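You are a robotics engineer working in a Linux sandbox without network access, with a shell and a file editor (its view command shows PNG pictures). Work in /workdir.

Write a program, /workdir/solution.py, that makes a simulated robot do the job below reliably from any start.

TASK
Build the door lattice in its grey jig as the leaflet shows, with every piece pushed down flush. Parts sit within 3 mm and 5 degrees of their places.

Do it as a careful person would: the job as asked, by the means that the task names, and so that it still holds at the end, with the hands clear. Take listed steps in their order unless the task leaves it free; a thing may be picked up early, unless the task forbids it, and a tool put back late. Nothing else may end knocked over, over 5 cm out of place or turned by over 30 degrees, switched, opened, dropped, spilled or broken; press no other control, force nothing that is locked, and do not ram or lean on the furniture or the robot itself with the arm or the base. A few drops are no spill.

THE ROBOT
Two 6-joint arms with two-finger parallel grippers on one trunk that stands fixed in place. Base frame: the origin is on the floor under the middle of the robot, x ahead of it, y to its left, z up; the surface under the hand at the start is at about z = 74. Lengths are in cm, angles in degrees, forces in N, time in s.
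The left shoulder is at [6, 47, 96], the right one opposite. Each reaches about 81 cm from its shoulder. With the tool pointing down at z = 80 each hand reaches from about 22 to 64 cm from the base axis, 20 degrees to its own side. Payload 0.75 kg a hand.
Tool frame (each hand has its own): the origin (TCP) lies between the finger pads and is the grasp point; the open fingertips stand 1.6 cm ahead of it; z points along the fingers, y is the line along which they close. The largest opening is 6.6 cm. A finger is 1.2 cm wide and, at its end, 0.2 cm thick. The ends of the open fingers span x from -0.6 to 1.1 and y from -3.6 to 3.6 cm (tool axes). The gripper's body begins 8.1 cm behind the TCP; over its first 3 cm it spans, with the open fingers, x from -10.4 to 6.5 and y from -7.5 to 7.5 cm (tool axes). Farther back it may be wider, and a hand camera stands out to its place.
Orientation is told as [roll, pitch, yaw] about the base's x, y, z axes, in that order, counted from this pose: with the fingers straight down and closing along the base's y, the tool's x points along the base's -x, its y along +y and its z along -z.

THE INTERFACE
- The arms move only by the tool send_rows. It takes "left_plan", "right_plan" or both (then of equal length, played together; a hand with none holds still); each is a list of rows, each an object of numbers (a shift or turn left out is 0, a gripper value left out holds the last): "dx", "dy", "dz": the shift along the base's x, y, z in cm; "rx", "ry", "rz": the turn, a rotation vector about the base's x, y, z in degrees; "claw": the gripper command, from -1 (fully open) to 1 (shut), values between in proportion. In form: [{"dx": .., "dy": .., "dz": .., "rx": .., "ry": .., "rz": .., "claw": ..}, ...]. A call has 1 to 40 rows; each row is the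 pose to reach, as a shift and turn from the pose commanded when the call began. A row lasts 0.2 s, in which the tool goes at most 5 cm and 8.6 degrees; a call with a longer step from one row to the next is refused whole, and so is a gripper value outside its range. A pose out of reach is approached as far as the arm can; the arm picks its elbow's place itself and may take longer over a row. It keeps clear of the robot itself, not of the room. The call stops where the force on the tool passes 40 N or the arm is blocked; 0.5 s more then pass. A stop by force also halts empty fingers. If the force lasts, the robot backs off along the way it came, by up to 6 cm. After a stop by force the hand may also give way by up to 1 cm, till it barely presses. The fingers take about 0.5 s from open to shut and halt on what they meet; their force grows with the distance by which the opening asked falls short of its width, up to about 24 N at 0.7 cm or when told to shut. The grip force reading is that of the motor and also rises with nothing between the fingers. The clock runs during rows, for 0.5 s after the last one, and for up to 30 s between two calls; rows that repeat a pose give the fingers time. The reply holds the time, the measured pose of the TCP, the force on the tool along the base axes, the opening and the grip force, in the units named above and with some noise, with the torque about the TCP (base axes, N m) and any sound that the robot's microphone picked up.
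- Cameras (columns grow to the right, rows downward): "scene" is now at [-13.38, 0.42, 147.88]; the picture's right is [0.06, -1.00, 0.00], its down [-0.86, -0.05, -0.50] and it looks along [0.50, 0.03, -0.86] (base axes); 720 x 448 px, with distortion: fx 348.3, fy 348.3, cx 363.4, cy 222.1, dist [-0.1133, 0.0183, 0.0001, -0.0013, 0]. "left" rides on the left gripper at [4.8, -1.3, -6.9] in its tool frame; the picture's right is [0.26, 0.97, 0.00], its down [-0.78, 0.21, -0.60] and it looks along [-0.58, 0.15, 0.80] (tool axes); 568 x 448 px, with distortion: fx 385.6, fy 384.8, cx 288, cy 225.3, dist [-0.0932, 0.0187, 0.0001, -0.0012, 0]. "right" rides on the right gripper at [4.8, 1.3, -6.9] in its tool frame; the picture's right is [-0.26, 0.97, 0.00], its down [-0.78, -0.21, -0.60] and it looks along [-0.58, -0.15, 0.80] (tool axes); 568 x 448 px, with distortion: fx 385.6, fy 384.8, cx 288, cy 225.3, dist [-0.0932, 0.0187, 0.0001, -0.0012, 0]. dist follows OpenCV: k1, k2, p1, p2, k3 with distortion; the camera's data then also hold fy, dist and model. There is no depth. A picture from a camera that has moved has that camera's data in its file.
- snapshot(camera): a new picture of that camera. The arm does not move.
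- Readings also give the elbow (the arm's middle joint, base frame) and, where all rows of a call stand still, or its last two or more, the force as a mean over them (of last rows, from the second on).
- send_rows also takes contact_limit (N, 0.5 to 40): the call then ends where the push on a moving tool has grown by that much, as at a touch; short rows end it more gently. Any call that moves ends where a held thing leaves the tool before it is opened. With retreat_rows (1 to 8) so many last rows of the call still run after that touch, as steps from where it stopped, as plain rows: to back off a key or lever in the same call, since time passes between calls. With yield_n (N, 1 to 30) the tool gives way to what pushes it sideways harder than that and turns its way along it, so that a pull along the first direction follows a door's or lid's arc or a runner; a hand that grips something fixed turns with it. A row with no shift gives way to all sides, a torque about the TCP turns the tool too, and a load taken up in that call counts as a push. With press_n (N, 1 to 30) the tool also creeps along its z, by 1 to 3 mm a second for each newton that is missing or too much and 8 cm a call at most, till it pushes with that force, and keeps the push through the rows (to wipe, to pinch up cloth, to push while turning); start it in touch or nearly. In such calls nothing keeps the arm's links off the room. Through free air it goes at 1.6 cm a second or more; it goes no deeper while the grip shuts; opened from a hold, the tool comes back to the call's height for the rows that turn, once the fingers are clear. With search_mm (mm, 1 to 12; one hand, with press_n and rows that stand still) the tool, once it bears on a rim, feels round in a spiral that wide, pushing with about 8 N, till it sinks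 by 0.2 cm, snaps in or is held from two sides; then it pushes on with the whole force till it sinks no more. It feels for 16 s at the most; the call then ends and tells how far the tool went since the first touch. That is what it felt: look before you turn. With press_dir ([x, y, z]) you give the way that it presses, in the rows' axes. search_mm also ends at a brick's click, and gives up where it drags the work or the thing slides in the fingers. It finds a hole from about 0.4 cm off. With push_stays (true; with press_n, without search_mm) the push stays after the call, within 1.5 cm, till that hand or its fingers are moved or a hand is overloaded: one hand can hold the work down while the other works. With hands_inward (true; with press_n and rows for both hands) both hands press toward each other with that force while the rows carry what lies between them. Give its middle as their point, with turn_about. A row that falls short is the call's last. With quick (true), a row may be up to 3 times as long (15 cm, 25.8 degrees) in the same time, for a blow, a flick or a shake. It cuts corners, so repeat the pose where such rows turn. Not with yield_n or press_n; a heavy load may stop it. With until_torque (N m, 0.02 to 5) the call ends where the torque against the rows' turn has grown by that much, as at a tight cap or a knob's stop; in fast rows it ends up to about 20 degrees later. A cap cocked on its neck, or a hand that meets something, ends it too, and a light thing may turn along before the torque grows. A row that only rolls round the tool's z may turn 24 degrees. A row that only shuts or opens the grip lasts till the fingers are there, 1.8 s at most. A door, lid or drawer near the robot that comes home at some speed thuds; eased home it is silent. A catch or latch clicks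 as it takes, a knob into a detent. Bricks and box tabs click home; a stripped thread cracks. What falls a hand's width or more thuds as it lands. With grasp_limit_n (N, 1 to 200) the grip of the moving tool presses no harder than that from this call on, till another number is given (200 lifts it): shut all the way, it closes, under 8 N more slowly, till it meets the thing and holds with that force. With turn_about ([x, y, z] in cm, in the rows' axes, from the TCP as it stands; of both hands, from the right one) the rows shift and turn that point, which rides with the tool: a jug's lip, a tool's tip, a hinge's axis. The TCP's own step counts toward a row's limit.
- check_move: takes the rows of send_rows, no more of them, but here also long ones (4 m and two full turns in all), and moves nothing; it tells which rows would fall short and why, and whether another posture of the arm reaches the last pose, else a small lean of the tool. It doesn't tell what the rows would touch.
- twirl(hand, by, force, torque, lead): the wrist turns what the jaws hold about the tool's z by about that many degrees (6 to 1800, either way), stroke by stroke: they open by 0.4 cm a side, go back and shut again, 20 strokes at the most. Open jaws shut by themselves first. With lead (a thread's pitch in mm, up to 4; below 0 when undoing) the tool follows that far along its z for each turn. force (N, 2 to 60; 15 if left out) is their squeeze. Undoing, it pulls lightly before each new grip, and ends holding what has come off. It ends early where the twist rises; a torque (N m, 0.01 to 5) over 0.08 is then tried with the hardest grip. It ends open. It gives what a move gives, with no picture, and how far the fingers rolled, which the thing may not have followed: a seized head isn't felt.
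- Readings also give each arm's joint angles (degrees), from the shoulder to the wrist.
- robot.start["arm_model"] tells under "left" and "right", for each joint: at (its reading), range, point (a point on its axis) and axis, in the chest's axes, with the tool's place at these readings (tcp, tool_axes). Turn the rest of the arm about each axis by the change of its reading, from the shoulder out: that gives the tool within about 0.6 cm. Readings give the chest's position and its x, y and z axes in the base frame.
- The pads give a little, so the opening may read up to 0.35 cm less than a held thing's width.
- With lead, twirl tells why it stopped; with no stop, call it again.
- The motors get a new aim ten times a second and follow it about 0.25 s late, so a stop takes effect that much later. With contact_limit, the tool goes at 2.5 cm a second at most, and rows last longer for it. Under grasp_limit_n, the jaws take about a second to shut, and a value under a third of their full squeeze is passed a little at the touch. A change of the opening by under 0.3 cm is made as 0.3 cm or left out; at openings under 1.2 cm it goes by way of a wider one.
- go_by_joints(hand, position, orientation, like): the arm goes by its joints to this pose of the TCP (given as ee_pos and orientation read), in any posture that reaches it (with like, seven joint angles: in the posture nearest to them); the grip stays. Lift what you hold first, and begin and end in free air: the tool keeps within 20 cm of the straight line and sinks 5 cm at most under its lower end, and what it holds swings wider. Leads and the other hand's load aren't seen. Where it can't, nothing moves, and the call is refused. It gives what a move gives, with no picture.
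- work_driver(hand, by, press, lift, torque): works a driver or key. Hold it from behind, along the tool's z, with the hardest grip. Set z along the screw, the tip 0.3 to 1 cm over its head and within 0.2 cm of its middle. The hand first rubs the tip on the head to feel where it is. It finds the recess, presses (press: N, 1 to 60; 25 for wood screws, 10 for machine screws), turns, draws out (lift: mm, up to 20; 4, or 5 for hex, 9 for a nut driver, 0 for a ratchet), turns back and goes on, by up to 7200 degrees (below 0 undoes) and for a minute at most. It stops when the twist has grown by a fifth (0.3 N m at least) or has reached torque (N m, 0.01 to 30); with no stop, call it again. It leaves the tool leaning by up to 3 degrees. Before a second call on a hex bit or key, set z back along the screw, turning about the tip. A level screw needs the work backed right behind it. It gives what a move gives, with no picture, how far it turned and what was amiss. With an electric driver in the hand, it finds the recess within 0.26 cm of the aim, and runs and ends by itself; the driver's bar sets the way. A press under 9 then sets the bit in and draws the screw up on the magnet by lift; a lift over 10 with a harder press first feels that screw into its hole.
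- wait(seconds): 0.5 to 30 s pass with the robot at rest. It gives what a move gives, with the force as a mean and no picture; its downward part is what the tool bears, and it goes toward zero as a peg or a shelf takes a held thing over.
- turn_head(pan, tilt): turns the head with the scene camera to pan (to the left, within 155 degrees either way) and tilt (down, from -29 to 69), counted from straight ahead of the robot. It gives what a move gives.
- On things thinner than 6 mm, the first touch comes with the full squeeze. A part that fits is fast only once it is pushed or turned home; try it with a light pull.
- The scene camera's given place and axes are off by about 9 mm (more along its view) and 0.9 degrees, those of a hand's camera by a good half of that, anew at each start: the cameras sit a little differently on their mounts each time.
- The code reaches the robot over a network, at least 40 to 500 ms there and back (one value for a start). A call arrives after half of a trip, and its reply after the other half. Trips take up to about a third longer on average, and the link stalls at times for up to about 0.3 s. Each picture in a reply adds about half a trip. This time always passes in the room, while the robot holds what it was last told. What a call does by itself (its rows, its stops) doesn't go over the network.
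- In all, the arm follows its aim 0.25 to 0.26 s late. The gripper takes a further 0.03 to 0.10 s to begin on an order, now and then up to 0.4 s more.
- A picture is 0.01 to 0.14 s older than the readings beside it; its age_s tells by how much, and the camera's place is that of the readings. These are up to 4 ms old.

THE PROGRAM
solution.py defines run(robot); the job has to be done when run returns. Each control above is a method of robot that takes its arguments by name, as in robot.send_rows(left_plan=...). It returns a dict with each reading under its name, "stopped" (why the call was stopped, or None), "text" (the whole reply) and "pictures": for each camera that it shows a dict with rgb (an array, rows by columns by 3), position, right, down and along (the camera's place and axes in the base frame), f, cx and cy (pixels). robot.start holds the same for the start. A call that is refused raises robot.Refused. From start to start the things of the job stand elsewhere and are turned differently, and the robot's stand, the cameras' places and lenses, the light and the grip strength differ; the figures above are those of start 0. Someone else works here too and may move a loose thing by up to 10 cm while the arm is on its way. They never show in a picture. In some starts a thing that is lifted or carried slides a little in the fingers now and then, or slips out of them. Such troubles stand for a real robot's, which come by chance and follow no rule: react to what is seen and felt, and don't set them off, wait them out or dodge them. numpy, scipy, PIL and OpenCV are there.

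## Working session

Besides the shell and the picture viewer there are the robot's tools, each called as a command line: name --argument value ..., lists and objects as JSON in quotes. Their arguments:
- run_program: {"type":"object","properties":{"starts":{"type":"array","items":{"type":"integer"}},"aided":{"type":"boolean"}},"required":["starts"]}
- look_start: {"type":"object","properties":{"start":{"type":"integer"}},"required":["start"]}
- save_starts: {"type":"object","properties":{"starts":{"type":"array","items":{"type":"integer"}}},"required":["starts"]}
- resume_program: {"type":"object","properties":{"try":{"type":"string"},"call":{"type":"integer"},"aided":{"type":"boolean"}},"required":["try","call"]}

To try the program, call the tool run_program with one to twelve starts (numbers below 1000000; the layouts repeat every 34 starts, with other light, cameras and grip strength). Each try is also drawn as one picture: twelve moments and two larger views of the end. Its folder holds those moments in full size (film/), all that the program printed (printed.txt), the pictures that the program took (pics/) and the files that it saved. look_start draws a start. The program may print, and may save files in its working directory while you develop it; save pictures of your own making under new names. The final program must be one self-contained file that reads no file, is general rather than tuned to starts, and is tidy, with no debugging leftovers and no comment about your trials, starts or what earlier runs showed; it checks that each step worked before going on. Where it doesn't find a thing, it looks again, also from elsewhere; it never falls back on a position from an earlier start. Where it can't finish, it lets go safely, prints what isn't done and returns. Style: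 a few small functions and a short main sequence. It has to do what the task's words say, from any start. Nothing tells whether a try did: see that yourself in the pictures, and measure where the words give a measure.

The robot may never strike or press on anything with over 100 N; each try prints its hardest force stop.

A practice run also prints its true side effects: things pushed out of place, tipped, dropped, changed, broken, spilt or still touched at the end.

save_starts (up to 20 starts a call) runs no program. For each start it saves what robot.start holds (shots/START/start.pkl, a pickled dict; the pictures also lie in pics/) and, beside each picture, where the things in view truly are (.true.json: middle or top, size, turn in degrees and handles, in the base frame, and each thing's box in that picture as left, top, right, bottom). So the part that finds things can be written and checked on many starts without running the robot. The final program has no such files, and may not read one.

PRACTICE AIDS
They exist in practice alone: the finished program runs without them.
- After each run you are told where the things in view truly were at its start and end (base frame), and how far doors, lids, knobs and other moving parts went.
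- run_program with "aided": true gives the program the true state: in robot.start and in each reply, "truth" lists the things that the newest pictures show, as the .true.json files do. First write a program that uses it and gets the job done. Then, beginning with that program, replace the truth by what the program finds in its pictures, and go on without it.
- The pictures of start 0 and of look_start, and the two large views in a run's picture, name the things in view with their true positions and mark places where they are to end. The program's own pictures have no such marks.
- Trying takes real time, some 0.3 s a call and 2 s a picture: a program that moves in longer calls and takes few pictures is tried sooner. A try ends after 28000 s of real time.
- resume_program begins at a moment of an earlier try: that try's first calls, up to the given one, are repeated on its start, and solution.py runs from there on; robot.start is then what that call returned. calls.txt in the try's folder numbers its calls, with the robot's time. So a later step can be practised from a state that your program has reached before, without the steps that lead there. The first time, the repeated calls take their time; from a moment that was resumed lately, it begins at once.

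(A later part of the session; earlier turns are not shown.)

```bash
cd /workdir && ls && wc -l src/*.py && cat src/10_geom.py src/50_holds.py
```

```text
__pycache__
dev
pics
runs
shots
solution.py
src
src_032
src_037
src_040
src_044
src_051
src_052
src_060
start0
tmp
  278 src/10_geom.py
  288 src/20_vision.py
  237 src/30_arm.py
   91 src/40_survey.py
  145 src/50_holds.py
  156 src/60_bench.py
  467 src/70_moves.py
   76 src/80_main.py
 1738 total
"""Builds the door lattice in its jig.

The program fits the edges of the kit's known shapes to its pictures. From the jig, each arm first learns where
its hand truly is. Then each piece, in the leaflet's order, is looked at, carried, felt into its joints and pushed
down, till the pictures show it flush. A piece that has been moved or has fallen is sought and taken up again.

Lengths are in cm and angles in degrees. Poses are 4 x 4 matrices in the jig's frame: its origin
is the middle of the jig at the height of the rim, x points away from the robot and y to its left.
"""
from contextlib import suppress
from functools import partial
from itertools import islice, product

import cv2
import numpy as np
from scipy.optimize import least_squares
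from scipy.spatial.transform import Rotation

inv, norm = np.linalg.inv, np.linalg.norm


class Trouble(Exception):
    """A step did not work out."""


# ------------------------------------------------------------------------------------ poses

def pose(x=0.0, y=0.0, z=0.0, rx=0.0, ry=0.0, rz=0.0):
    """A shift and a turn, the turn given as a rotation vector."""
    T = np.eye(4)
    T[:3, :3] = cv2.Rodrigues(np.radians([rx, ry, rz]).astype(float))[0]
    T[:3, 3] = x, y, z
    return T


def frame(axes, origin):
    T = np.eye(4)
    T[:3, :3] = Rotation.from_matrix(axes).as_matrix()
    T[:3, 3] = origin
    return T


def six(T):
    """The six numbers from which pose() makes T."""
    return np.r_[T[:3, 3], Rotation.from_matrix(T[:3, :3]).as_rotvec(degrees=True)]


def change(A, B):
    """The shift and the turn from A to B, along the outer axes."""
    return np.r_[B[:3, 3] - A[:3, 3], six(B @ inv(A))[3:]]


def changed(A, step):
    B = pose(0, 0, 0, *step[3:]) @ A
    B[:3, 3] = A[:3, 3] + step[:3]
    return B


def carry(T, points):
    return np.asarray(points, float) @ T[:3, :3].T + T[:3, 3]


def raised(T, height):
    return pose(z=height) @ T


def unit(v):
    return v / np.maximum(norm(v, axis=-1, keepdims=True), 1e-9)


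def heading(v):
    return np.degrees(np.arctan2(v[1], v[0]))


# ------------------------------------------------------------------------------------ shapes

COLOUR = {'jig': (205, 216, 220), 'mat': (98, 122, 155), 'tray': (205, 178, 137),
          'dark': (138, 102, 84), 'light': (255, 238, 202), 'strip': (222, 150, 100),
          'ring': (175, 75, 62), 'robot': (20, 20, 20)}
HEIGHT = 1.6
FLOOR, TABLE, GROOVE = -0.9, -2.1, -1.8
INNER, OUTER, CELL = 3.3, 10.2, 6.6
WIDTH = {'dark': 1.2, 'light': 0.6, 'strip': 0.5, 'ring': 5.0}
LENGTH = {'dark': 23.6, 'light': 23.6, 'strip': 8.37, 'ring': 5.0}
PLAY, RING_FLATS = 0.04, 5.92
TIP = np.array([0.34, 0.0, 1.57])


def ring_of(outline, z):
    return np.c_[outline, np.full(len(outline), z)]


def oblong(x0, x1, y0, y1):
    return np.array([[x0, y0], [x1, y0], [x1, y1], [x0, y1]], float)


def prism(outline, z0, z1, turn=0):
    return carry(pose(rz=turn), [ring_of(outline, z0), ring_of(outline, z1)])


def box(x0, x1, y0, y1, z0, z1, turn=0):
    return prism(oblong(x0, x1, y0, y1), z0, z1, turn)


class Shape:
    """Convex blocks of one colour, each given by the corners of its two end faces."""

    def __init__(self, kind, blocks):
        self.kind, self.colour = kind, np.array(COLOUR[kind], float)
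        self.blocks = blocks
        self.planes, edges = [], []
        for low, high in blocks:
            low_next, high_next = np.roll(low, -1, 0), np.roll(high, -1, 0)
            ends = [np.cross(face[1] - face[0], face[2] - face[1]) for face in (low, high)]
            normals = unit(np.r_[np.cross(high_next - low, high - low_next), ends])
            points = np.r_[(low + high_next) / 2, low[:1], high[:1]]
            normals *= np.sign(((points - np.r_[low, high].mean(0)) * normals).sum(1))[:, None]
            self.planes.append((normals, (normals * points).sum(1)))
            edges += [*zip(low, low_next), *zip(high, high_next), *zip(low, high)]
        self.edges = np.array(edges)

    def moved(self, T):
        return Shape(self.kind, [carry(T, block) for block in self.blocks])


def lap_cuts():
    """Where the laps of a bar, and the pockets of the jig, begin and end."""
    half = [OUTER + 0.6 + PLAY, OUTER - 0.6 - PLAY, INNER + 0.3 + PLAY, INNER - 0.3 - PLAY]
    return [-c for c in half] + half[::-1]


def jig_shape():
    cuts = lap_cuts()
    blocks = [box(-13.2, 13.2, -13.2, 13.2, TABLE, FLOOR)]
    for turn in (0, 90, 180, 270):
        blocks += [box(11.86, 13.2, -13.2, 13.2, TABLE, 0, turn),
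                   box(cuts[7], 13.2, cuts[7], 13.2, TABLE, 0, turn)]
        blocks += [box(10.88, 12, cuts[i], cuts[i + 1], FLOOR, 0, turn) for i in (1, 3, 5)]
    return Shape('jig', blocks)


def lap_level(laps_up):
    return (-HEIGHT / 2, 0) if laps_up else (0, HEIGHT / 2)


def bar_shape(kind, laps_up):
    w, end = WIDTH[kind] / 2, LENGTH[kind] / 2
    cuts = [-end, *lap_cuts(), end]
    return Shape(kind, [box(-end, end, -w, w, *lap_level(laps_up))] +
                 [box(cuts[i], cuts[i + 1], -w, w, *lap_level(not laps_up)) for i in range(0, 10, 2)])


def strip_shape(laps_up):
    w, end = WIDTH['strip'] / 2, LENGTH['strip'] / 2
    half = [[w + PLAY, -w], [end - w, -w], [end, 0], [end - w, w], [w + PLAY, w]]
    return Shape('strip', [box(-w - PLAY, w + PLAY, -w, w, *lap_level(laps_up))] +
                 [prism(half, -HEIGHT / 2, HEIGHT / 2, turn) for turn in (0, 180)])


def ring_shape(out=WIDTH['ring'] / 2, wall=0.6):
    cut, hole = RING_FLATS / 2 ** 0.5 - out, out - wall
    mitre = (cut + out) / 2
    side = [[hole, -hole], [mitre, -mitre], [out, -cut], [out, cut], [mitre, mitre], [hole, hole]]
    return Shape('ring', [prism(side, -HEIGHT / 2, HEIGHT / 2, turn) for turn in (0, 90, 180, 270)])


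def finger_blocks(margin=0.0):
    """The finger on the tool's +y side, as it stands when shut: its point, its middle and its root."""
    grow = margin * np.array([-1, 1, -1, 1])
    tip, neck, waist, root = (ring_of(oblong(*np.array(sides) + grow), z) for *sides, z in (
        (-0.14, 0.84, -0.01, 0.165, 1.53 + margin), (-1.3, 1.43, 0.32, 1.65, -1.5),
        (-2.0, 2.3, 0.42, 2.4, -2.6), (-3.0, 2.85, 0.55, 2.8, -4.0)))
    tip[1:3] += 0.029 * (tip - neck)[1:3]
    return [(tip, neck), (neck, waist), (waist, root), box(-3.0, 2.85, 0.55, 2.8, -8, -4.0)]


TRAYS = [(-13.2, 12.2, 16.03, 43.43), (-12.77, 9.37, -29.5, -16.47)]
BENCH = [(jig_shape(), np.eye(4)),
         (Shape('tray', [box(*tray, TABLE, -1.4) for tray in TRAYS]), np.eye(4)),
         (Shape('mat', [box(-200, 200, -200, 200, TABLE - 1, TABLE)]), np.eye(4))]
FINGER_POINT, FINGER_SHADE = Shape('robot', finger_blocks()[:1]), Shape('robot', finger_blocks(0.06))
FINGER_ROOT = Shape('robot', FINGER_SHADE.blocks[1:])
PALM = Shape('robot', [box(-2.7, 2.7, -7.7, 7.7, -11.3, -8), box(-3, 3, -3, 3, -23, -11),
                       box(-10.6, -3, -2.5, 2.5, -16.5, -10.3), box(2.7, 6.7, -2.5, 2.5, -9.3, -5.9)])


class Piece:
    """A piece of the lattice, where it is and where it belongs. Its x runs along it, its origin is its middle."""

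    def __init__(self, name, kind, laps_up, at, lost=False):
        self.name, self.kind, self.laps_up = name, kind, laps_up
        self.at, self.lost, self.place = at, lost, None
        self.strayed, self.tried = False, []
        self.width, self.length = WIDTH[kind], LENGTH[kind]
        self.is_bar, self.is_ring = kind in ('dark', 'light'), kind == 'ring'
        self.is_lower_bar, self.is_upper_bar = self.is_bar and laps_up, self.is_bar and not laps_up
        self.shape = (ring_shape() if self.is_ring else
                      bar_shape(kind, laps_up) if self.is_bar else strip_shape(laps_up))
        self.turns = [pose(rz=turn) for turn in range(0, 360, 90 if self.is_ring else 180)]
        self.ends = np.array([carry(turn, (self.length / 2, 0, 0)) for turn in self.turns])
        side = (np.linspace((2.2, -1.6, 0), (2.2, 1.6, 0), 4) if self.is_ring else
                np.linspace((0.06, 0, 0), (0.47, 0, 0), 7) * self.length)
        self.core = np.concatenate([carry(turn, side) for turn in self.turns])

    def alike(self, at):
        """The poses in which it looks the same as in this one."""
        return [at @ turn for turn in self.turns]

    def aligned(self):
        """Where it is, told with its x as near as can be to that of its place."""
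        return max(self.alike(self.at), key=lambda at: at[:3, 0] @ self.place[:3, 0])

    def roll(self):
        """The turn about its length that brings the side which is now up to where its top is; to lean is to lie."""
        return max((0,) if self.is_ring else (0, 90, -90, 180),
                   key=lambda roll: (self.at @ pose(rx=roll))[2, 2] + 0.4 * (roll % 180 > 0))

    def untwisted(self):
        """Its pose without the roll that closing fingers take out."""
        return self.at if self.is_ring else self.at @ pose(rx=-heading((self.at @ pose(rx=self.roll()))[2, 2:0:-1]))

    def section(self, roll):
        """Its width and height when it lies with such a roll."""
        return (HEIGHT, self.width) if roll % 180 else (self.width, HEIGHT)

    def thickness(self, at=None):
        """Its height as it now lies, or in another pose."""
        return np.abs((self.at if at is None else at)[2, 1:3]) @ (0 if self.is_ring else self.width, HEIGHT)

    def misfit(self):
        """How far its ends stray sideways from their places, and how high each stands above its place."""
        misses = carry(self.aligned(), self.ends) - carry(self.place, self.ends)
        return norm(misses[:, :2], axis=1).max() if self.at[2, 2] > 0.85 else np.inf, misses[:, 2]

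    def spread(self, along, aside, up):
        """Doubts about its pose, from those about the place of its ends."""
        pitch, yaw = np.degrees([up, aside]) / (self.length / 2)
        return np.array([along, aside, up, pitch if self.is_ring else min(10 * up, 3), pitch, yaw])

    def is_flush(self, within=0.17):
        stray, heights = self.misfit()
        return stray < 0.3 and heights.max() < within

    def has_entered(self):
        """Whether it has found its joints, so that a push would send it home."""
        stray, heights = self.misfit()
        if not self.is_bar:
            return stray < 0.17 and heights.mean() < 1.45
        if self.is_lower_bar:
            return stray < 0.25 and heights.max() < 0.5
        return stray < 0.2 and heights.mean() < 1.45 and abs(self.at[2, 1]) < 0.15

    def may_bind(self):
        """Whether it reaches down into the lattice, which is light and may come up with it."""
        lowest = carry(self.at, self.ends)[:, 2].min() - self.thickness() / 2
        return np.abs(self.at[:2, 3]).max() < 12 and lowest < 0.4 and not self.is_lower_bar


def kit():
    """The bars and strips, each in its groove, and the rings, which have yet to be found."""
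    z = GROOVE + HEIGHT / 2
    bars = [Piece(f'bar {i + 1}', 'dark' if i % 4 in (0, 3) else 'light', i < 4, pose(-0.5, y, z))
            for i, y in enumerate((17.5, 21.03, 24.3, 27.83, 31.62, 35.15, 38.42, 41.96))]
    strips = [Piece(f'strip {i + 1}', 'strip', i < 4, pose(-7.7 if i < 4 else 4.3, -17.6 - 3.595 * (i % 4), z))
              for i in range(8)]
    pieces = bars + strips + [Piece(f'ring {i + 1}', 'ring', True, pose(0, -35, z), lost=True) for i in range(4)]
    for piece, place in zip(pieces, leaflet()):
        piece.place = place
    return pieces


def leaflet():
    """The places in the leaflet's order: lower bars, upper bars, lower strips, upper strips, rings."""
    z, lines = FLOOR + HEIGHT / 2, (OUTER, INNER, -INNER, -OUTER)
    corners = [(x, y) for x in (CELL, -CELL) for y in (CELL, -CELL)]
    return ([pose(x, 0, z, rz=90) for x in lines] + [pose(0, y, z) for y in lines] +
            [pose(x, y, z, rz=heading((x, y)) + turn) for turn in (0, 90) for x, y in corners] +
            [pose(x, y, z, rz=45) for x, y in ((CELL, 0), (0, CELL), (0, -CELL), (-CELL, 0))])


# ------------------------------------------------------------------------------------ ways to hold

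CARRY_LEVEL, DECK_EDGE = 3.0, 22.8
HAND_CORNERS = [(6.5, 0, -5.7), (0, 7.7, -8), (0, -7.7, -8), (-10.4, 0, -10.3)]
FINGER_RIMS = [np.r_[ring, (ring[::2] + ring[1::2]) / 2] for ring in finger_blocks()[0]]
FINGER_POINTS = np.linspace(*FINGER_RIMS, 6).reshape(-1, 3)


class Hold:
    """A way to hold a piece: the tool's pose in the piece's frame, and the width between the pads."""

    def __init__(self, roll, tip, yaw, lean, span, gap, cost):
        self.roll, self.side = roll, pose(rx=roll)
        self.tool = self.side @ raised(hand_pose(tip, yaw, lean), 0.48 * np.sin(np.radians(lean)))
        self.span, self.gap, self.is_tight, self.cost = span, gap, gap < 0.6, cost + (lean / 25) ** 2
        self.in_lap, self.key = yaw % 180 == 90 and tip[0] > 0, (roll, *np.round(tip[:2], 1).tolist(), yaw, lean)


def holds(piece, roll):
    """Holds from the side that the roll turns up; those from the top lie on the piece's +x half.

    They go across the piece; or, with a finger in an upturned lap, along it, so that the hand may lean across."""
    strip, (width, height) = piece.kind == 'strip', piece.section(roll)
    level = max(height / 2 - 1.05, 0.05 - height / 2)
    spots = [1.0 * piece.laps_up, 1.4, 2.0, 2.7] if strip else [0, 1.5, 5.2, 6.7, 8.0]
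    for lean in (0, 10, 20, 25, 30, 34, 38, 41, 44, 47, 50):
        ahead = 0.45 * np.cos(np.radians(lean)) * min(lean / 20, 1)
        for way in (1, -1):
            if piece.is_ring:
                for back in (0, 0.7, 1.3):
                    yield Hold(roll, (0, -way * back, level), 90 * way, lean, width, 1.4, back)
                yield Hold(roll, (0, 0, level), 45 * way, lean, RING_FLATS, 0.68, 8)
                continue
            for x in [sign * x for x in spots[1:] for sign in (1, -1)] if roll else spots:
                yield Hold(roll, (x, 0, level), 90 - 90 * way, lean, width, 1.2, abs(x) / (3 if strip else 6))
            if piece.laps_up and not roll:
                start, end = (width / 2 + PLAY if strip else lap_cuts()[-1]), piece.length / 2
                tip = (start + end) / 2, way * ahead, 0.1
                yield Hold(0, tip, 90 * way, lean, end - start, 0.5 if strip else 0.7, 10)


def askew(piece, along=0.0, aside=0.0, up=0.0, swing=0.0, tilt=0.0):
    """A pose close to a place. Its far end may swing aside and tilt up by some more cm."""
    end = pose(piece.length / 2)
    pitch, yaw = np.degrees([tilt / piece.length, -swing / piece.length])
    return pose(along, aside, up) @ end @ pose(ry=pitch, rz=yaw) @ inv(end)


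def room(arm, tool):
    """How far inside its range the arm is at a pose; below zero if its hand is too near the bench or the robot."""
    corners = carry(tool, HAND_CORNERS)
    for (x, y, z), (ahead, _, _) in zip(corners, carry(arm.jig, corners)):
        ground = 0.7 if max(abs(x), abs(y)) < 15.5 else -0.2 if abs(x + 1) < 14.5 and y > -32 else TABLE + 0.5
        if z < ground + 0.25 or z < 8 and ahead < DECK_EDGE - 0.6 * max(z, 0):
            return -1
    return arm.slack(arm.joints(tool))


def effort(arm, tool):
    """How awkward a pose is for an arm."""
    least = room(arm, tool)
    if least <= 0:
        return np.inf
    stretched = least < 6 and room(arm, pose(*-0.5 * arm.inward(tool)) @ tool) < 0
    return 4 / (least + 1) + 2 * stretched + abs(arm.joints(tool)[5]) / 150


def inside(things, points, margin=0.0):
    """Which of the points lie in any of the things."""
    found = np.zeros(len(points), bool)
    for shape, at in things:
        local = carry(inv(at), points)
        for normals, offsets in shape.planes:
            found |= (local @ normals.T < offsets + margin).all(1)
    return found


def clashes(things, tool, opening, margin=0.0):
    """Whether the fingers would be in something."""
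    points = np.concatenate([carry(at, FINGER_POINTS - (0, 0, 0.15)) for _, at in fingers(tool, opening)])
    return inside(things, points, margin).any()


class Leg:
    """One trip of a piece in one hand; turn tells which of its like ends or sides is held."""

    def __init__(self, cost=np.inf, arm=None, hold=None, turn=None, goal=None):
        self.cost, self.arm, self.hold, self.turn, self.goal = cost, arm, hold, turn, goal


def best_leg(arms, piece, roll, source, goals, things=()):
    """The cheapest arm and hold that reach a piece both at the source and at one of the goals."""
    best = Leg()
    for hold in sorted(holds(piece, roll), key=lambda hold: hold.cost):
        for arm in arms if hold.cost < best.cost else ():
            last, k = min((effort(arm, raised(goal, 0.8) @ hold.tool), k) for k, goal in enumerate(goals))
            for turn in piece.turns[:1 if roll else None] if hold.cost + last < best.cost else ():
                grasp = source @ turn @ hold.tool
                cost = hold.cost + last + effort(arm, grasp) + 0.3 * piece.tried.count((arm.side, hold.key))
                if cost < best.cost and not clashes(things, grasp, hold.span + hold.gap):
                    best = Leg(cost, arm, hold, turn, goals[k])
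    return best


def stopovers(piece, roll, yaws):
    """Poses on the free mat in front of the jig, which both arms reach."""
    return [pose(-20 + piece.is_bar, 0, TABLE + piece.section(roll)[1] / 2, rz=yaw) @ pose(rx=-roll)
            for yaw in yaws if yaw % 180 == 90 or not piece.is_bar]


def onward_legs(bench, arms, piece, roll, source, things):
    """The best trip of a piece straight to its place, and those by way of the mat."""
    if roll:
        return [best_leg(arms, piece, roll, source, stopovers(piece, roll, (0, 90, 180, 270)), things)]
    legs = [best_leg(arms, piece, 0, source, piece.alike(piece.place), things)]
    for stop in stopovers(piece, 0, (90, 0, 45, 135)) if legs[0].cost > 7 else ():
        legs.append(best_leg(arms, piece, 0, source, piece.alike(stop), things))
        legs[-1].cost += 3 + best_leg(bench.arms, piece, 0, stop, piece.alike(piece.place)).cost
    return legs


def next_roll(roll):
    return 0 if roll % 180 else 90


def meeting_legs(bench, piece, roll):
    """For each arm, the best trip that shows the other hand the next side of a fallen piece."""
    legs = []
    for arm in bench.arms:
        yaw = 0 if (roll - next_roll(roll)) * arm.sign < 0 else 180
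        meeting = pose(-19, 0, CARRY_LEVEL, rx=45 * arm.sign) @ pose(rz=yaw) @ pose(rx=-next_roll(roll))
        legs.append(best_leg([arm], piece, roll, piece.untwisted(), [meeting], bench.things(piece)))
    return legs


def cheapest(piece, legs):
    """The best of some legs, or None if none of them will do."""
    leg = min(legs, key=lambda leg: leg.cost)
    if leg.cost == np.inf:
        return None
    piece.tried.append((leg.arm.side, leg.hold.key))
    print(piece.name, leg.arm.side, leg.hold.key, leg.goal[:3, 3], round(leg.cost, 1))  # DEBUG
    return leg
```

```bash
cd /workdir && cat src/70_moves.py
```

```text
# ------------------------------------------------------------------------------------ handling a piece

PADS = pose(*TIP - (0, 0, 0.5))
SLIDE = np.array([0.3, 0.05, 0.3, 0.2, 3, 0.2])
KEEP_OFF = Shape('robot', [box(-2.3, 2.3, -3, 3, -3, 3)])


def locate_slid(views, things, shape, pads):
    """The best fit of a held shape, and its score; a slide is believed only where it fits clearly better."""
    fits = [locate(views, things, shape, [pads], SLIDE * k) for k in (1, 3)]
    fits.append(fit_shape(views, things, shape, pads, SLIDE, (3, 2, 2)))
    return max(((at, share - min(0.35 * norm((at - pads)[:3, 3]), 0.12)) for at, share in fits), key=lambda fit: fit[1])


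class Grip:
    """A piece in a hand, on its way to the goal of a leg."""

    def __init__(self, bench, piece, leg):
        self.bench, self.piece, self.arm, self.hold = bench, piece, leg.arm, leg.hold
        self.turn, self.goal, self.held = leg.turn, leg.goal, inv(leg.hold.tool)
        self.place, self.push, self.aim_off = {}, dict(ahead=0, left=0, down=0), np.zeros(3)
        self.worked_in = False

    def backed(self, tool, by):
        """A pose of the tool, drawn back from the side on which it holds the piece."""
        return pose(*by * (tool @ self.held @ self.hold.side)[:3, 2]) @ tool

    def thread(self, grasp):
        """Leads a finger into the lap, as the hand's camera shows it, on the slant of its back; gives the grasp."""
        arm, piece = self.arm, self.piece
        arm.rest()
        view = arm.snapshot()
        at, share = locate([view], self.bench.things(piece), piece.shape, [piece.at], piece.spread(0.2, 0.12, 0.12))
        print('    thread', piece.name, round(share, 2), six(inv(piece.at) @ at), six(at))  # DEBUG
        keep(piece.name, [view], self.bench.things(piece) + [(piece.shape, at)])  # DEBUG
        outward = (grasp @ self.held)[:3, 0]
        if share > 0.55:
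            grasp = pose(*outward * (outward @ (at - piece.at)[:3, 3])) @ grasp
        entry = pose(*0.05 * outward) @ grasp
        arm.settle(self.backed(entry, 1.1), (0.25, 0.08, 0.2), tries=7)
        arm.move(self.backed(entry, 0.45), pose(*0.15 * outward) @ grasp, pace=0.15)
        print('      threaded', six(inv(arm.tool()) @ grasp), arm.opening)  # DEBUG
        return grasp

    def close(self, source):
        """Closes the fingers on the piece."""
        arm, hold = self.arm, self.hold
        grasp = source @ self.turn @ hold.tool
        arm.move(arm.above(4), self.backed(grasp, max(CARRY_LEVEL + 1 - source[2, 3], 4)), self.backed(grasp, 2),
                 opening=hold.span + hold.gap)
        arm.settle(self.backed(grasp, 1.3), 0.2)
        if hold.is_tight:
            grasp = self.thread(grasp)
        else:
            arm.move(grasp, pace=0.2)
        arm.grip(0, rows=5, grasp_limit_n=200)
        self.held = pose(*six(inv(arm.tool()) @ grasp) * [1, 0, 1, 0, 1, 0]) @ self.held
        print('      gripped', arm.opening, six(inv(arm.tool()) @ grasp))  # DEBUG
        self.check()

    def lift(self):
        """Lifts the piece clear of what it lies on; where it may bind, the other hand holds the lattice down."""
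        arm, piece, helper = self.arm, self.piece, self.bench.other(self.arm)
        self.follow()
        if (self.worked_in or piece.may_bind()) and hold_down(helper, arm, piece):
            arm.move(raised(arm.tool(), max(2.2 - piece.at[2, 3], 1)), pace=0.3)
            helper.move(helper.tool() @ pose(z=-6), pace=0.7)
            self.bench.park(helper)
        elif piece.at[2, 3] < CARRY_LEVEL - 1:
            arm.move(raised(arm.tool(), 1), pace=0.3)
        self.worked_in = False
        self.follow()

    def holds_it(self):
        return -0.3 < self.arm.opening - self.hold.span < 0.15

    def check(self):
        if not self.holds_it():
            raise Trouble(f'{self.piece.name} is not in the fingers')

    def bring(self):
        """Carries the piece above its goal; gives whether the hand could set it there as it now holds it."""
        self.lift()
        arm, above = self.arm, raised(self.goal, CARRY_LEVEL - self.goal[2, 3]) @ inv(self.held)
        extra = 0 if norm(change(arm.tool(), above)[:2]) < 1.5 else 3 if self.piece.is_bar else 1
        rise = max(CARRY_LEVEL + extra - (arm.tool() @ self.held)[2, 3], 0)
        arm.move(raised(arm.tool(), rise), raised(above, extra), above)
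        if not self.sight() and self.piece.is_bar:
            return False
        tool = raised(self.goal, 0.8) @ inv(self.held)
        return room(arm, pose(*0.25 * arm.inward(tool)) @ tool) > -0.5

    def sight(self):
        """Sees with both cameras how the piece lies in the fingers, between which it may slide and pivot."""
        bench, piece, watcher = self.bench, self.piece, self.bench.other(self.arm)
        self.check()
        hidden_along = (pose(rz=12 * watcher.sign * self.hold.in_lap) @ self.goal)[:3, 0]
        bench.watch(watcher, self.goal[:3, 3] + (0, 0, 1.5), 33, hidden_along if piece.kind == 'strip' else None)
        self.follow()
        views = [bench.look(arm, piece) for arm in (watcher, self.arm)]
        self.check()
        pads, between = views[1].at @ inv(self.arm.camera) @ PADS, inv(PADS) @ self.held
        at, share = locate_slid(views, bench.things(piece), piece.shape.moved(between), pads)
        seen = share > (0.44 if piece.is_bar else 0.33)
        print('    sight', piece.name, round(share, 2), six(inv(pads) @ at), six(at @ between))  # DEBUG
        keep(piece.name, views, bench.things(piece) + [(piece.shape, at @ between)])  # DEBUG
        if seen:
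            self.held = inv(self.arm.tool()) @ at @ between
            self.follow()
        return seen

    def follow(self):
        self.piece.at = self.arm.tool() @ self.held

    def tool(self):
        side = self.hold.side
        return pose(*self.aim_off) @ self.goal @ side @ askew(self.piece, **self.place) @ inv(self.held @ side)

    def is_last(self):
        return norm((self.goal - self.piece.place)[:3, 3]) < 0.01

    def miss(self):
        """The pose of the piece, as six numbers, seen from its goal."""
        return six(inv(self.goal) @ self.arm.tool() @ self.held)

    def is_astride(self):
        """Whether it holds the piece on the lattice, so near to its place that it need not be lifted."""
        limits = (0.7, 0.7, 2.2, 20, 10, 3) if self.piece.is_bar else (0.5, 0.5, 2.2, 12, 12, 6)
        return not self.piece.is_lower_bar and self.is_last() and (np.abs(self.miss()) < limits).all()

    def height(self):
        """How far the piece stands above its goal, at the fingers."""
        spot = inv(self.held) @ pose(*TIP)
        return (self.arm.tool() @ self.held @ spot - self.goal @ spot)[2, 3]

    def force(self):
        return self.goal[:3, :3] @ [self.push['ahead'], self.push['left'], -self.push['down']]

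    def hover(self, **place):
        self.place, self.push, self.aim_off = place, dict(ahead=0, left=0, down=0), np.zeros(3)
        self.aim_off = self.arm.settle(self.tool(), 0.15) * (1, 1, 0)

    def go(self, pace=0.15, **steps):
        """Steers the piece through places near its goal, and with pushes (N); gives its height."""
        way, forces = [], []
        for values in np.broadcast(*steps.values(), [0]):
            start, force = self.tool(), self.force()
            for name, value in zip(steps, values):
                (self.push if name in self.push else self.place)[name] = value
            rows = self.arm.path(start, self.tool(), pace, 1 + norm(self.force() - force) / 3)
            way += rows
            forces += list(np.linspace(force, self.force(), len(rows) + 1)[1:])
        self.arm.send(self.arm.led(way, forces))
        print('      go', *[f'{k}={np.array(v).round(2)}' for k, v in steps.items()], '->', six(inv(self.goal) @ self.arm.tool() @ self.held), round(self.height(), 2))  # DEBUG
        return self.height()

    def work_down(self, level, press):
        """Pushes the piece down to a level; where it sticks, it is rubbed to and fro ever harder."""
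        size, strokes = 0, np.array([[1, -1, 0, 0, 0], [0, 0, 1, -1, 0]])
        for _ in range(5):
            before = self.height()
            if before < level:
                break
            self.go(up=max(before - 0.15, -0.1), down=press)
            if size:
                rub = min(0.5 * (size + 1), 2.2) * strokes
                self.go(along=0.2 * strokes[0], aside=0.2 * strokes[1], ahead=rub[0], left=rub[1], pace=0.1)
            size += self.height() > before - 0.1

    def centre(self):
        """Slides a bar sideways, with as much push as it takes, till it stands over the laps below."""
        for _ in range(7):
            if abs(self.miss()[1]) < 0.12:
                break
            self.go(up=self.height() - 0.15, down=3, left=self.push['left'] - 1.3 * np.sign(self.miss()[1]))
        self.ease()

    def push_in(self):
        """Pushes a bar halfway home while the fingers still keep it from rolling."""
        for press in (3, 7, 12, 17, 22):
            if self.go(up=self.height() - 0.2, down=press) < 0.85:
                break
        self.ease()

    def ease(self):
        self.go(up=self.height() - 0.1, ahead=0, left=0, down=0)

    def loosen(self):
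        self.arm.grip(self.hold.span + 0.22)

    def shake_down(self):
        """Pushes the loose bar from side to side between the fingers, so that it drops where it fits."""
        self.go(up=0.3 - carry(self.goal @ inv(self.held), TIP)[2] + 0.48 * abs(self.hold.tool[2, 0]),
                aside=[0, 0.4, -0.4, 0.35, -0.35, 0], swing=[0, 0, 0, 0.2, 0.2, 0], pace=0.18)

    def let_go(self):
        self.arm.grip(self.hold.span + (0.2 if self.hold.is_tight else 0.5))
        self.arm.move(self.backed(self.arm.tool(), 2.5), pace=0.4)


def set_down(grip):
    grip.bring()
    grip.hover(up=0.4)
    grip.go(up=-0.15, pace=0.1)
    grip.piece.at = grip.goal


def seat_lower_bar(grip):
    """The left end drops in first; the bar is pushed home against it, and the other end follows."""
    left = np.sign(grip.goal[1, 0])
    grip.hover(along=-0.25 * left, up=1.2)
    grip.loosen()
    grip.shake_down()
    grip.arm.grip(0, rows=5, grasp_limit_n=5)
    grip.go(along=[0.4 * left, 0.1 * left])
    grip.loosen()
    grip.shake_down()


def seat_far_bar(grip):
    """Held by one end, the bar feels for the far pocket first, then for the near one."""
    grip.hover(along=0.3, up=1.5, tilt=-0.2)
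    grip.go(up=1.4, swing=[0, 0.7, -0.7, 0.4, 0], tilt=[-0.9, -1.0, -1.2, -1.4, -1.4], pace=0.05)
    grip.go(along=-0.35, up=1.3, tilt=-1.3)
    for _ in range(4):
        if grip.go(up=0.3, tilt=-0.3, aside=[0, 0.6, -0.6, 0], swing=[0, -0.6, 0.6, 0]) < 0.25:
            break


def seat_upper_bar(grip):
    """The laps feel for those of the lower bars. To try anew the bar is barely lifted, as these may cling to it."""
    grip.hover(up=min(grip.height() + 0.3, 1.9))
    grip.work_down(1.35, press=3)
    grip.centre()


def seat_in_cell(grip):
    """Lowered level into its cell, the piece is rubbed till it sinks into the mouth of its joints."""
    grip.hover(up=np.clip(grip.height() + 0.6, 1.3, 2.0))
    grip.go(up=1.05, pace=0.1)
    grip.work_down(1.3, press=2)
    grip.ease()


def insert(grip):
    """Brings a piece into its joints; gives whether it may be let go there."""
    piece = grip.piece
    for _ in range(3):
        if not (grip.is_astride() or grip.bring()):
            break
        if piece.is_lower_bar:
            (seat_far_bar if grip.hold.in_lap else seat_lower_bar)(grip)
            piece.at = grip.goal
            return True
        grip.worked_in = True
        (seat_upper_bar if piece.is_bar else seat_in_cell)(grip)
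        grip.sight()
        if piece.has_entered():
            if piece.is_bar:
                grip.push_in()
            return True
    return piece.is_bar and grip.is_astride()


def put_aside(grip):
    """Sets a piece that has shifted in the fingers down on the mat, to be taken anew; level, if the hand can."""
    def awkward(goal):
        return effort(grip.arm, goal @ inv(grip.held))

    grip.lift()
    grip.arm.recover()
    grip.bench.park(grip.bench.other(grip.arm))
    goals = stopovers(grip.piece, grip.hold.roll, range(0, 360, 45))
    if min(map(awkward, goals)) == np.inf:
        goals = [goal @ grip.hold.tool @ grip.held for goal in goals]
    grip.goal = min(goals, key=awkward)
    set_down(grip)


def hand_over(giver):
    """The other hand takes a fallen piece from its next side, a quarter turn nearer to upright; gives its grip."""
    bench, piece = giver.bench, giver.piece
    giver.bring()
    busy = piece.at @ pose(carry(inv(giver.held), TIP)[0])
    leg = cheapest(piece, onward_legs(bench, [bench.other(giver.arm)], piece, next_roll(giver.hold.roll), piece.at,
                                      [(KEEP_OFF, busy)]))
    if not leg:
        raise Trouble(f'the other hand does not reach {piece.name}')
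    taker = Grip(bench, piece, leg)
    try:
        taker.close(piece.at)
    except Trouble:
        taker.let_go()
        raise
    giver.let_go()
    bench.park(giver.arm)
    return taker


def carry_piece(bench, piece):
    """Takes a piece one leg nearer to its place."""
    roll = piece.roll()
    leg = cheapest(piece, meeting_legs(bench, piece, roll) if roll else
                   onward_legs(bench, bench.arms, piece, 0, piece.untwisted(), bench.things(piece)))
    if not leg:
        return shove(bench, piece)
    if not bench.confirm(piece, leg.arm) or piece.roll() != roll:
        return
    grip, placed = Grip(bench, piece, leg), False
    try:
        grip.close(piece.untwisted())
        checkpoint(piece.name + ' held', bench, grip)  # DEBUG
        if roll:
            grip = hand_over(grip)
        if not grip.is_last():
            set_down(grip)
        elif insert(grip):
            placed = True
        else:
            put_aside(grip)
    except Trouble:
        grip.follow()
        if not grip.holds_it() or piece.may_bind():
            raise
        put_aside(grip)
    grip.let_go()
    if placed:
        bench.inspect(piece)


# ------------------------------------------------------------------------------------ pushing flush

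def pointers(arms, spot, yaws, best_yaw=0):
    """The arms and tool poses that press on a spot with the lowest edge of the fingertips, the most upright first."""
    ways = []
    for arm in arms:
        for lean in (0, 10, 15, 20, 25, 30, 35, 40, 44):
            for yaw in yaws:
                tool = hand_pose(spot, yaw, lean) @ pose(x=-0.48 * (lean > 0))
                least = min(room(arm, tool), room(arm, raised(tool, 2)))
                if least > 1.5:
                    ways.append((lean / 10 + 8 / least + abs((yaw - best_yaw + 90) % 180 - 90) / 200, arm, tool))
    return [way[1:] for way in sorted(ways, key=lambda way: way[0])]


def shoves(piece):
    """Spots behind the ends of a piece, each with a way along the jig's walls that leads out to the free mat."""
    middle, half = piece.at[:3, 3], piece.thickness() / 2
    for end in sorted(carry(piece.at, piece.ends), key=lambda end: -end[0]):
        back = pose(*end, rz=np.clip(90 * np.round(heading(end - middle) / 90), -90, 90))
        ahead = -back[:3, 0]
        out = 18 - 6 * ahead[0] - (2 * middle - end) @ ahead if np.abs(middle[:2]).max() > 13 else 0
        ups, asides = np.linspace(0.1 - half, half - 0.15, 3), (0, 0.5, -0.5, 0.9, -0.9)
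        for length, up, aside in product((max(out, 5), 4), ups, asides):
            yield carry(back, (0.7 + half, aside, up)), length * ahead


def shove_paths(bench, piece):
    """Arms, and ways for their fingertips, that would meet the piece from behind and nothing else."""
    itself, others = [(piece.shape, piece.at)], bench.things(piece)
    for spot, way in shoves(piece):
        for arm, tool in pointers(bench.arms, spot, range(-90, 91, 30), heading(way) + 90)[:50]:
            steps = [pose(*share * way) @ tool for share in np.linspace(0, 1, int(norm(way)) + 2)]
            if (not clashes(itself, tool, 0) and any(clashes(itself, step, 0, -0.12) for step in steps[1:4]) and
                    all(room(arm, step) > 0 and not clashes(others, step, 0, 0.2) for step in steps)):
                yield arm, tool, way


def shove(bench, piece):
    """Where the fingers cannot get round a piece, their tips shove it to a better spot."""
    arm, tool, way = next(islice(shove_paths(bench, piece), piece.tried.count('shove'), None), (None,) * 3)
    if arm is None:
        raise Trouble(f'no hand reaches {piece.name}')
    piece.tried.append('shove')
    print(piece.name, arm.side, 'drag', carry(tool, TIP), way, six(tool @ DOWN)[3:], 0)  # DEBUG
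    bench.park(bench.other(arm))
    arm.move(arm.above(4), raised(tool, 6), raised(tool, 3), opening=0)
    arm.settle(raised(tool, 2.3), 0.12)
    arm.move(raised(tool, 0.9), pace=0.2)
    print('      dragging', change(raised(tool, 0.9), arm.tool()))  # DEBUG
    if change(tool, arm.tool())[2] > 1.3:
        raise Trouble(f'the fingers do not get behind {piece.name}')
    arm.move(tool, pace=0.2)
    arm.send(arm.led(arm.path(tool, pose(*way) @ tool, 0.4)), contact_limit=20)
    print('      dragged', change(pose(*way) @ tool, arm.tool()))  # DEBUG
    arm.move(pose(*-0.5 * unit(way)) @ raised(arm.tool(), 3), pace=0.5)
    piece.at, piece.lost = pose(*way - unit(way)) @ piece.at, True


def press(arm, tool, opening, height, most):
    """Comes down with the fingertips on a piece of some height, and pushes ever harder toward a pose."""
    arm.move(arm.above(4), raised(tool, 3.3), opening=opening)
    arm.settle(raised(tool, height + 0.5), 0.12)
    for force in (2, 9, 16, most, most):
        way = arm.path(arm.tool(), raised(tool, max(height - 0.2, 0)), 0.15, 4)
        pushed = np.linalg.lstsq(arm.levers(way[-1]), arm.strain / SOFTNESS, rcond=None)[0]
        arm.send(arm.led(way, np.linspace(pushed, (0, 0, -force), len(way))))
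        *stray, height = change(tool, arm.tool())[:3]
        print('      press', force, (arm.tool() - tool)[:3, 3])  # DEBUG
        if force > 15 and height < 0.08 or force > 5 and norm(stray) > 0.35:
            break


def hold_down(helper, arm, piece):
    """Bears on a lower bar, as near to the middle as the other hand leaves room; gives whether it does."""
    busy = arm.body() + [(PALM, raised(arm.tool(), 3)), (piece.shape, piece.at)]
    points = np.linspace(*np.r_[PALM.edges, FINGER_SHADE.edges].transpose(1, 0, 2), 9).reshape(-1, 3)
    for x, y in sorted(product((-INNER, INNER, -OUTER), (1.5, 5, 8)), key=norm):
        for _, tool in pointers([helper], (x, y * helper.sign, FLOOR + HEIGHT), range(-90, 91, 15)):
            if not any(inside(busy, carry(raised(tool, up), points), 1.8).any() for up in (0, 3.3)):
                print('   hold down', helper.side, x, y, six(tool @ DOWN)[3:])  # DEBUG
                press(helper, tool, 0, 0.1, 16)
                return True
    print('   hold down: no room')  # DEBUG
    return False


def line_up(bench):
    """Nudges the lower bars to the left ends of their pockets, so that their laps stand in line."""
    bench.park(bench.arms[0])
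    for bar in bench.pieces[:4]:
        for arm, tool in pointers(bench.arms[1:], (bar.place[0, 3], -12.7, 0.3), (0, 15, 30))[:1]:
            if not clashes(bench.things()[len(BENCH):], tool, 0):
                arm.move(arm.above(3), raised(tool, 3), opening=0)
                arm.settle(tool, 0.12)
                arm.move(pose(y=1.1) @ tool, pace=0.15)
                print('   nudged', arm.tip())  # DEBUG
                arm.move(tool, raised(tool, 3), pace=0.3)


def push(bench, piece, spot, most):
    """One push on a spot of the piece's top, or as near to it as a hand can reach."""
    both_tips = piece.is_ring and not spot.any()
    for share in (1,) if piece.is_ring else (1, 0.92, 0.85, 0.65, 0.45):
        top = share * spot + (0, 0, HEIGHT / 2)
        flush = carry(piece.place, top)
        for arm, tool in pointers(bench.arms, flush, (-45, 45) if both_tips else range(-90, 91, 15)):
            print('   push', piece.name, arm.side, top, six(tool @ DOWN)[3:], most)  # DEBUG
            bench.park(bench.other(arm))
            press(arm, tool, 4.2 * both_tips, max(carry(piece.aligned(), top)[2] - flush[2], 0.1), most)
            return arm.move(raised(tool, 3), pace=0.5)


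def push_spots(piece):
    """Where to push next, as the piece then sits: first in the middle, then where it is highest or sticks."""
    def highest(out):
        return out * unit(piece.ends[piece.misfit()[1].argmax()])

    if np.ptp(piece.misfit()[1]) < 0.4:
        yield highest(0.8 if piece.kind == 'strip' and piece.laps_up else 0)
    if piece.is_upper_bar:
        joint = highest(OUTER)
        yield from (joint, -joint, 0 * joint)
    for _ in range(5):
        yield highest(INNER if piece.is_upper_bar else OUTER if piece.is_bar else 2.2)


def push_home(bench, piece):
    """Pushes, ever harder, and looks in turn; gives False if the piece does not give way."""
    for turn, spot in enumerate(push_spots(piece)):
        push(bench, piece, spot, min(26 + 2 * turn, 32))
        bench.inspect(piece)
        if piece.lost or piece.is_flush() or not piece.has_entered():
            return True
    return False
```

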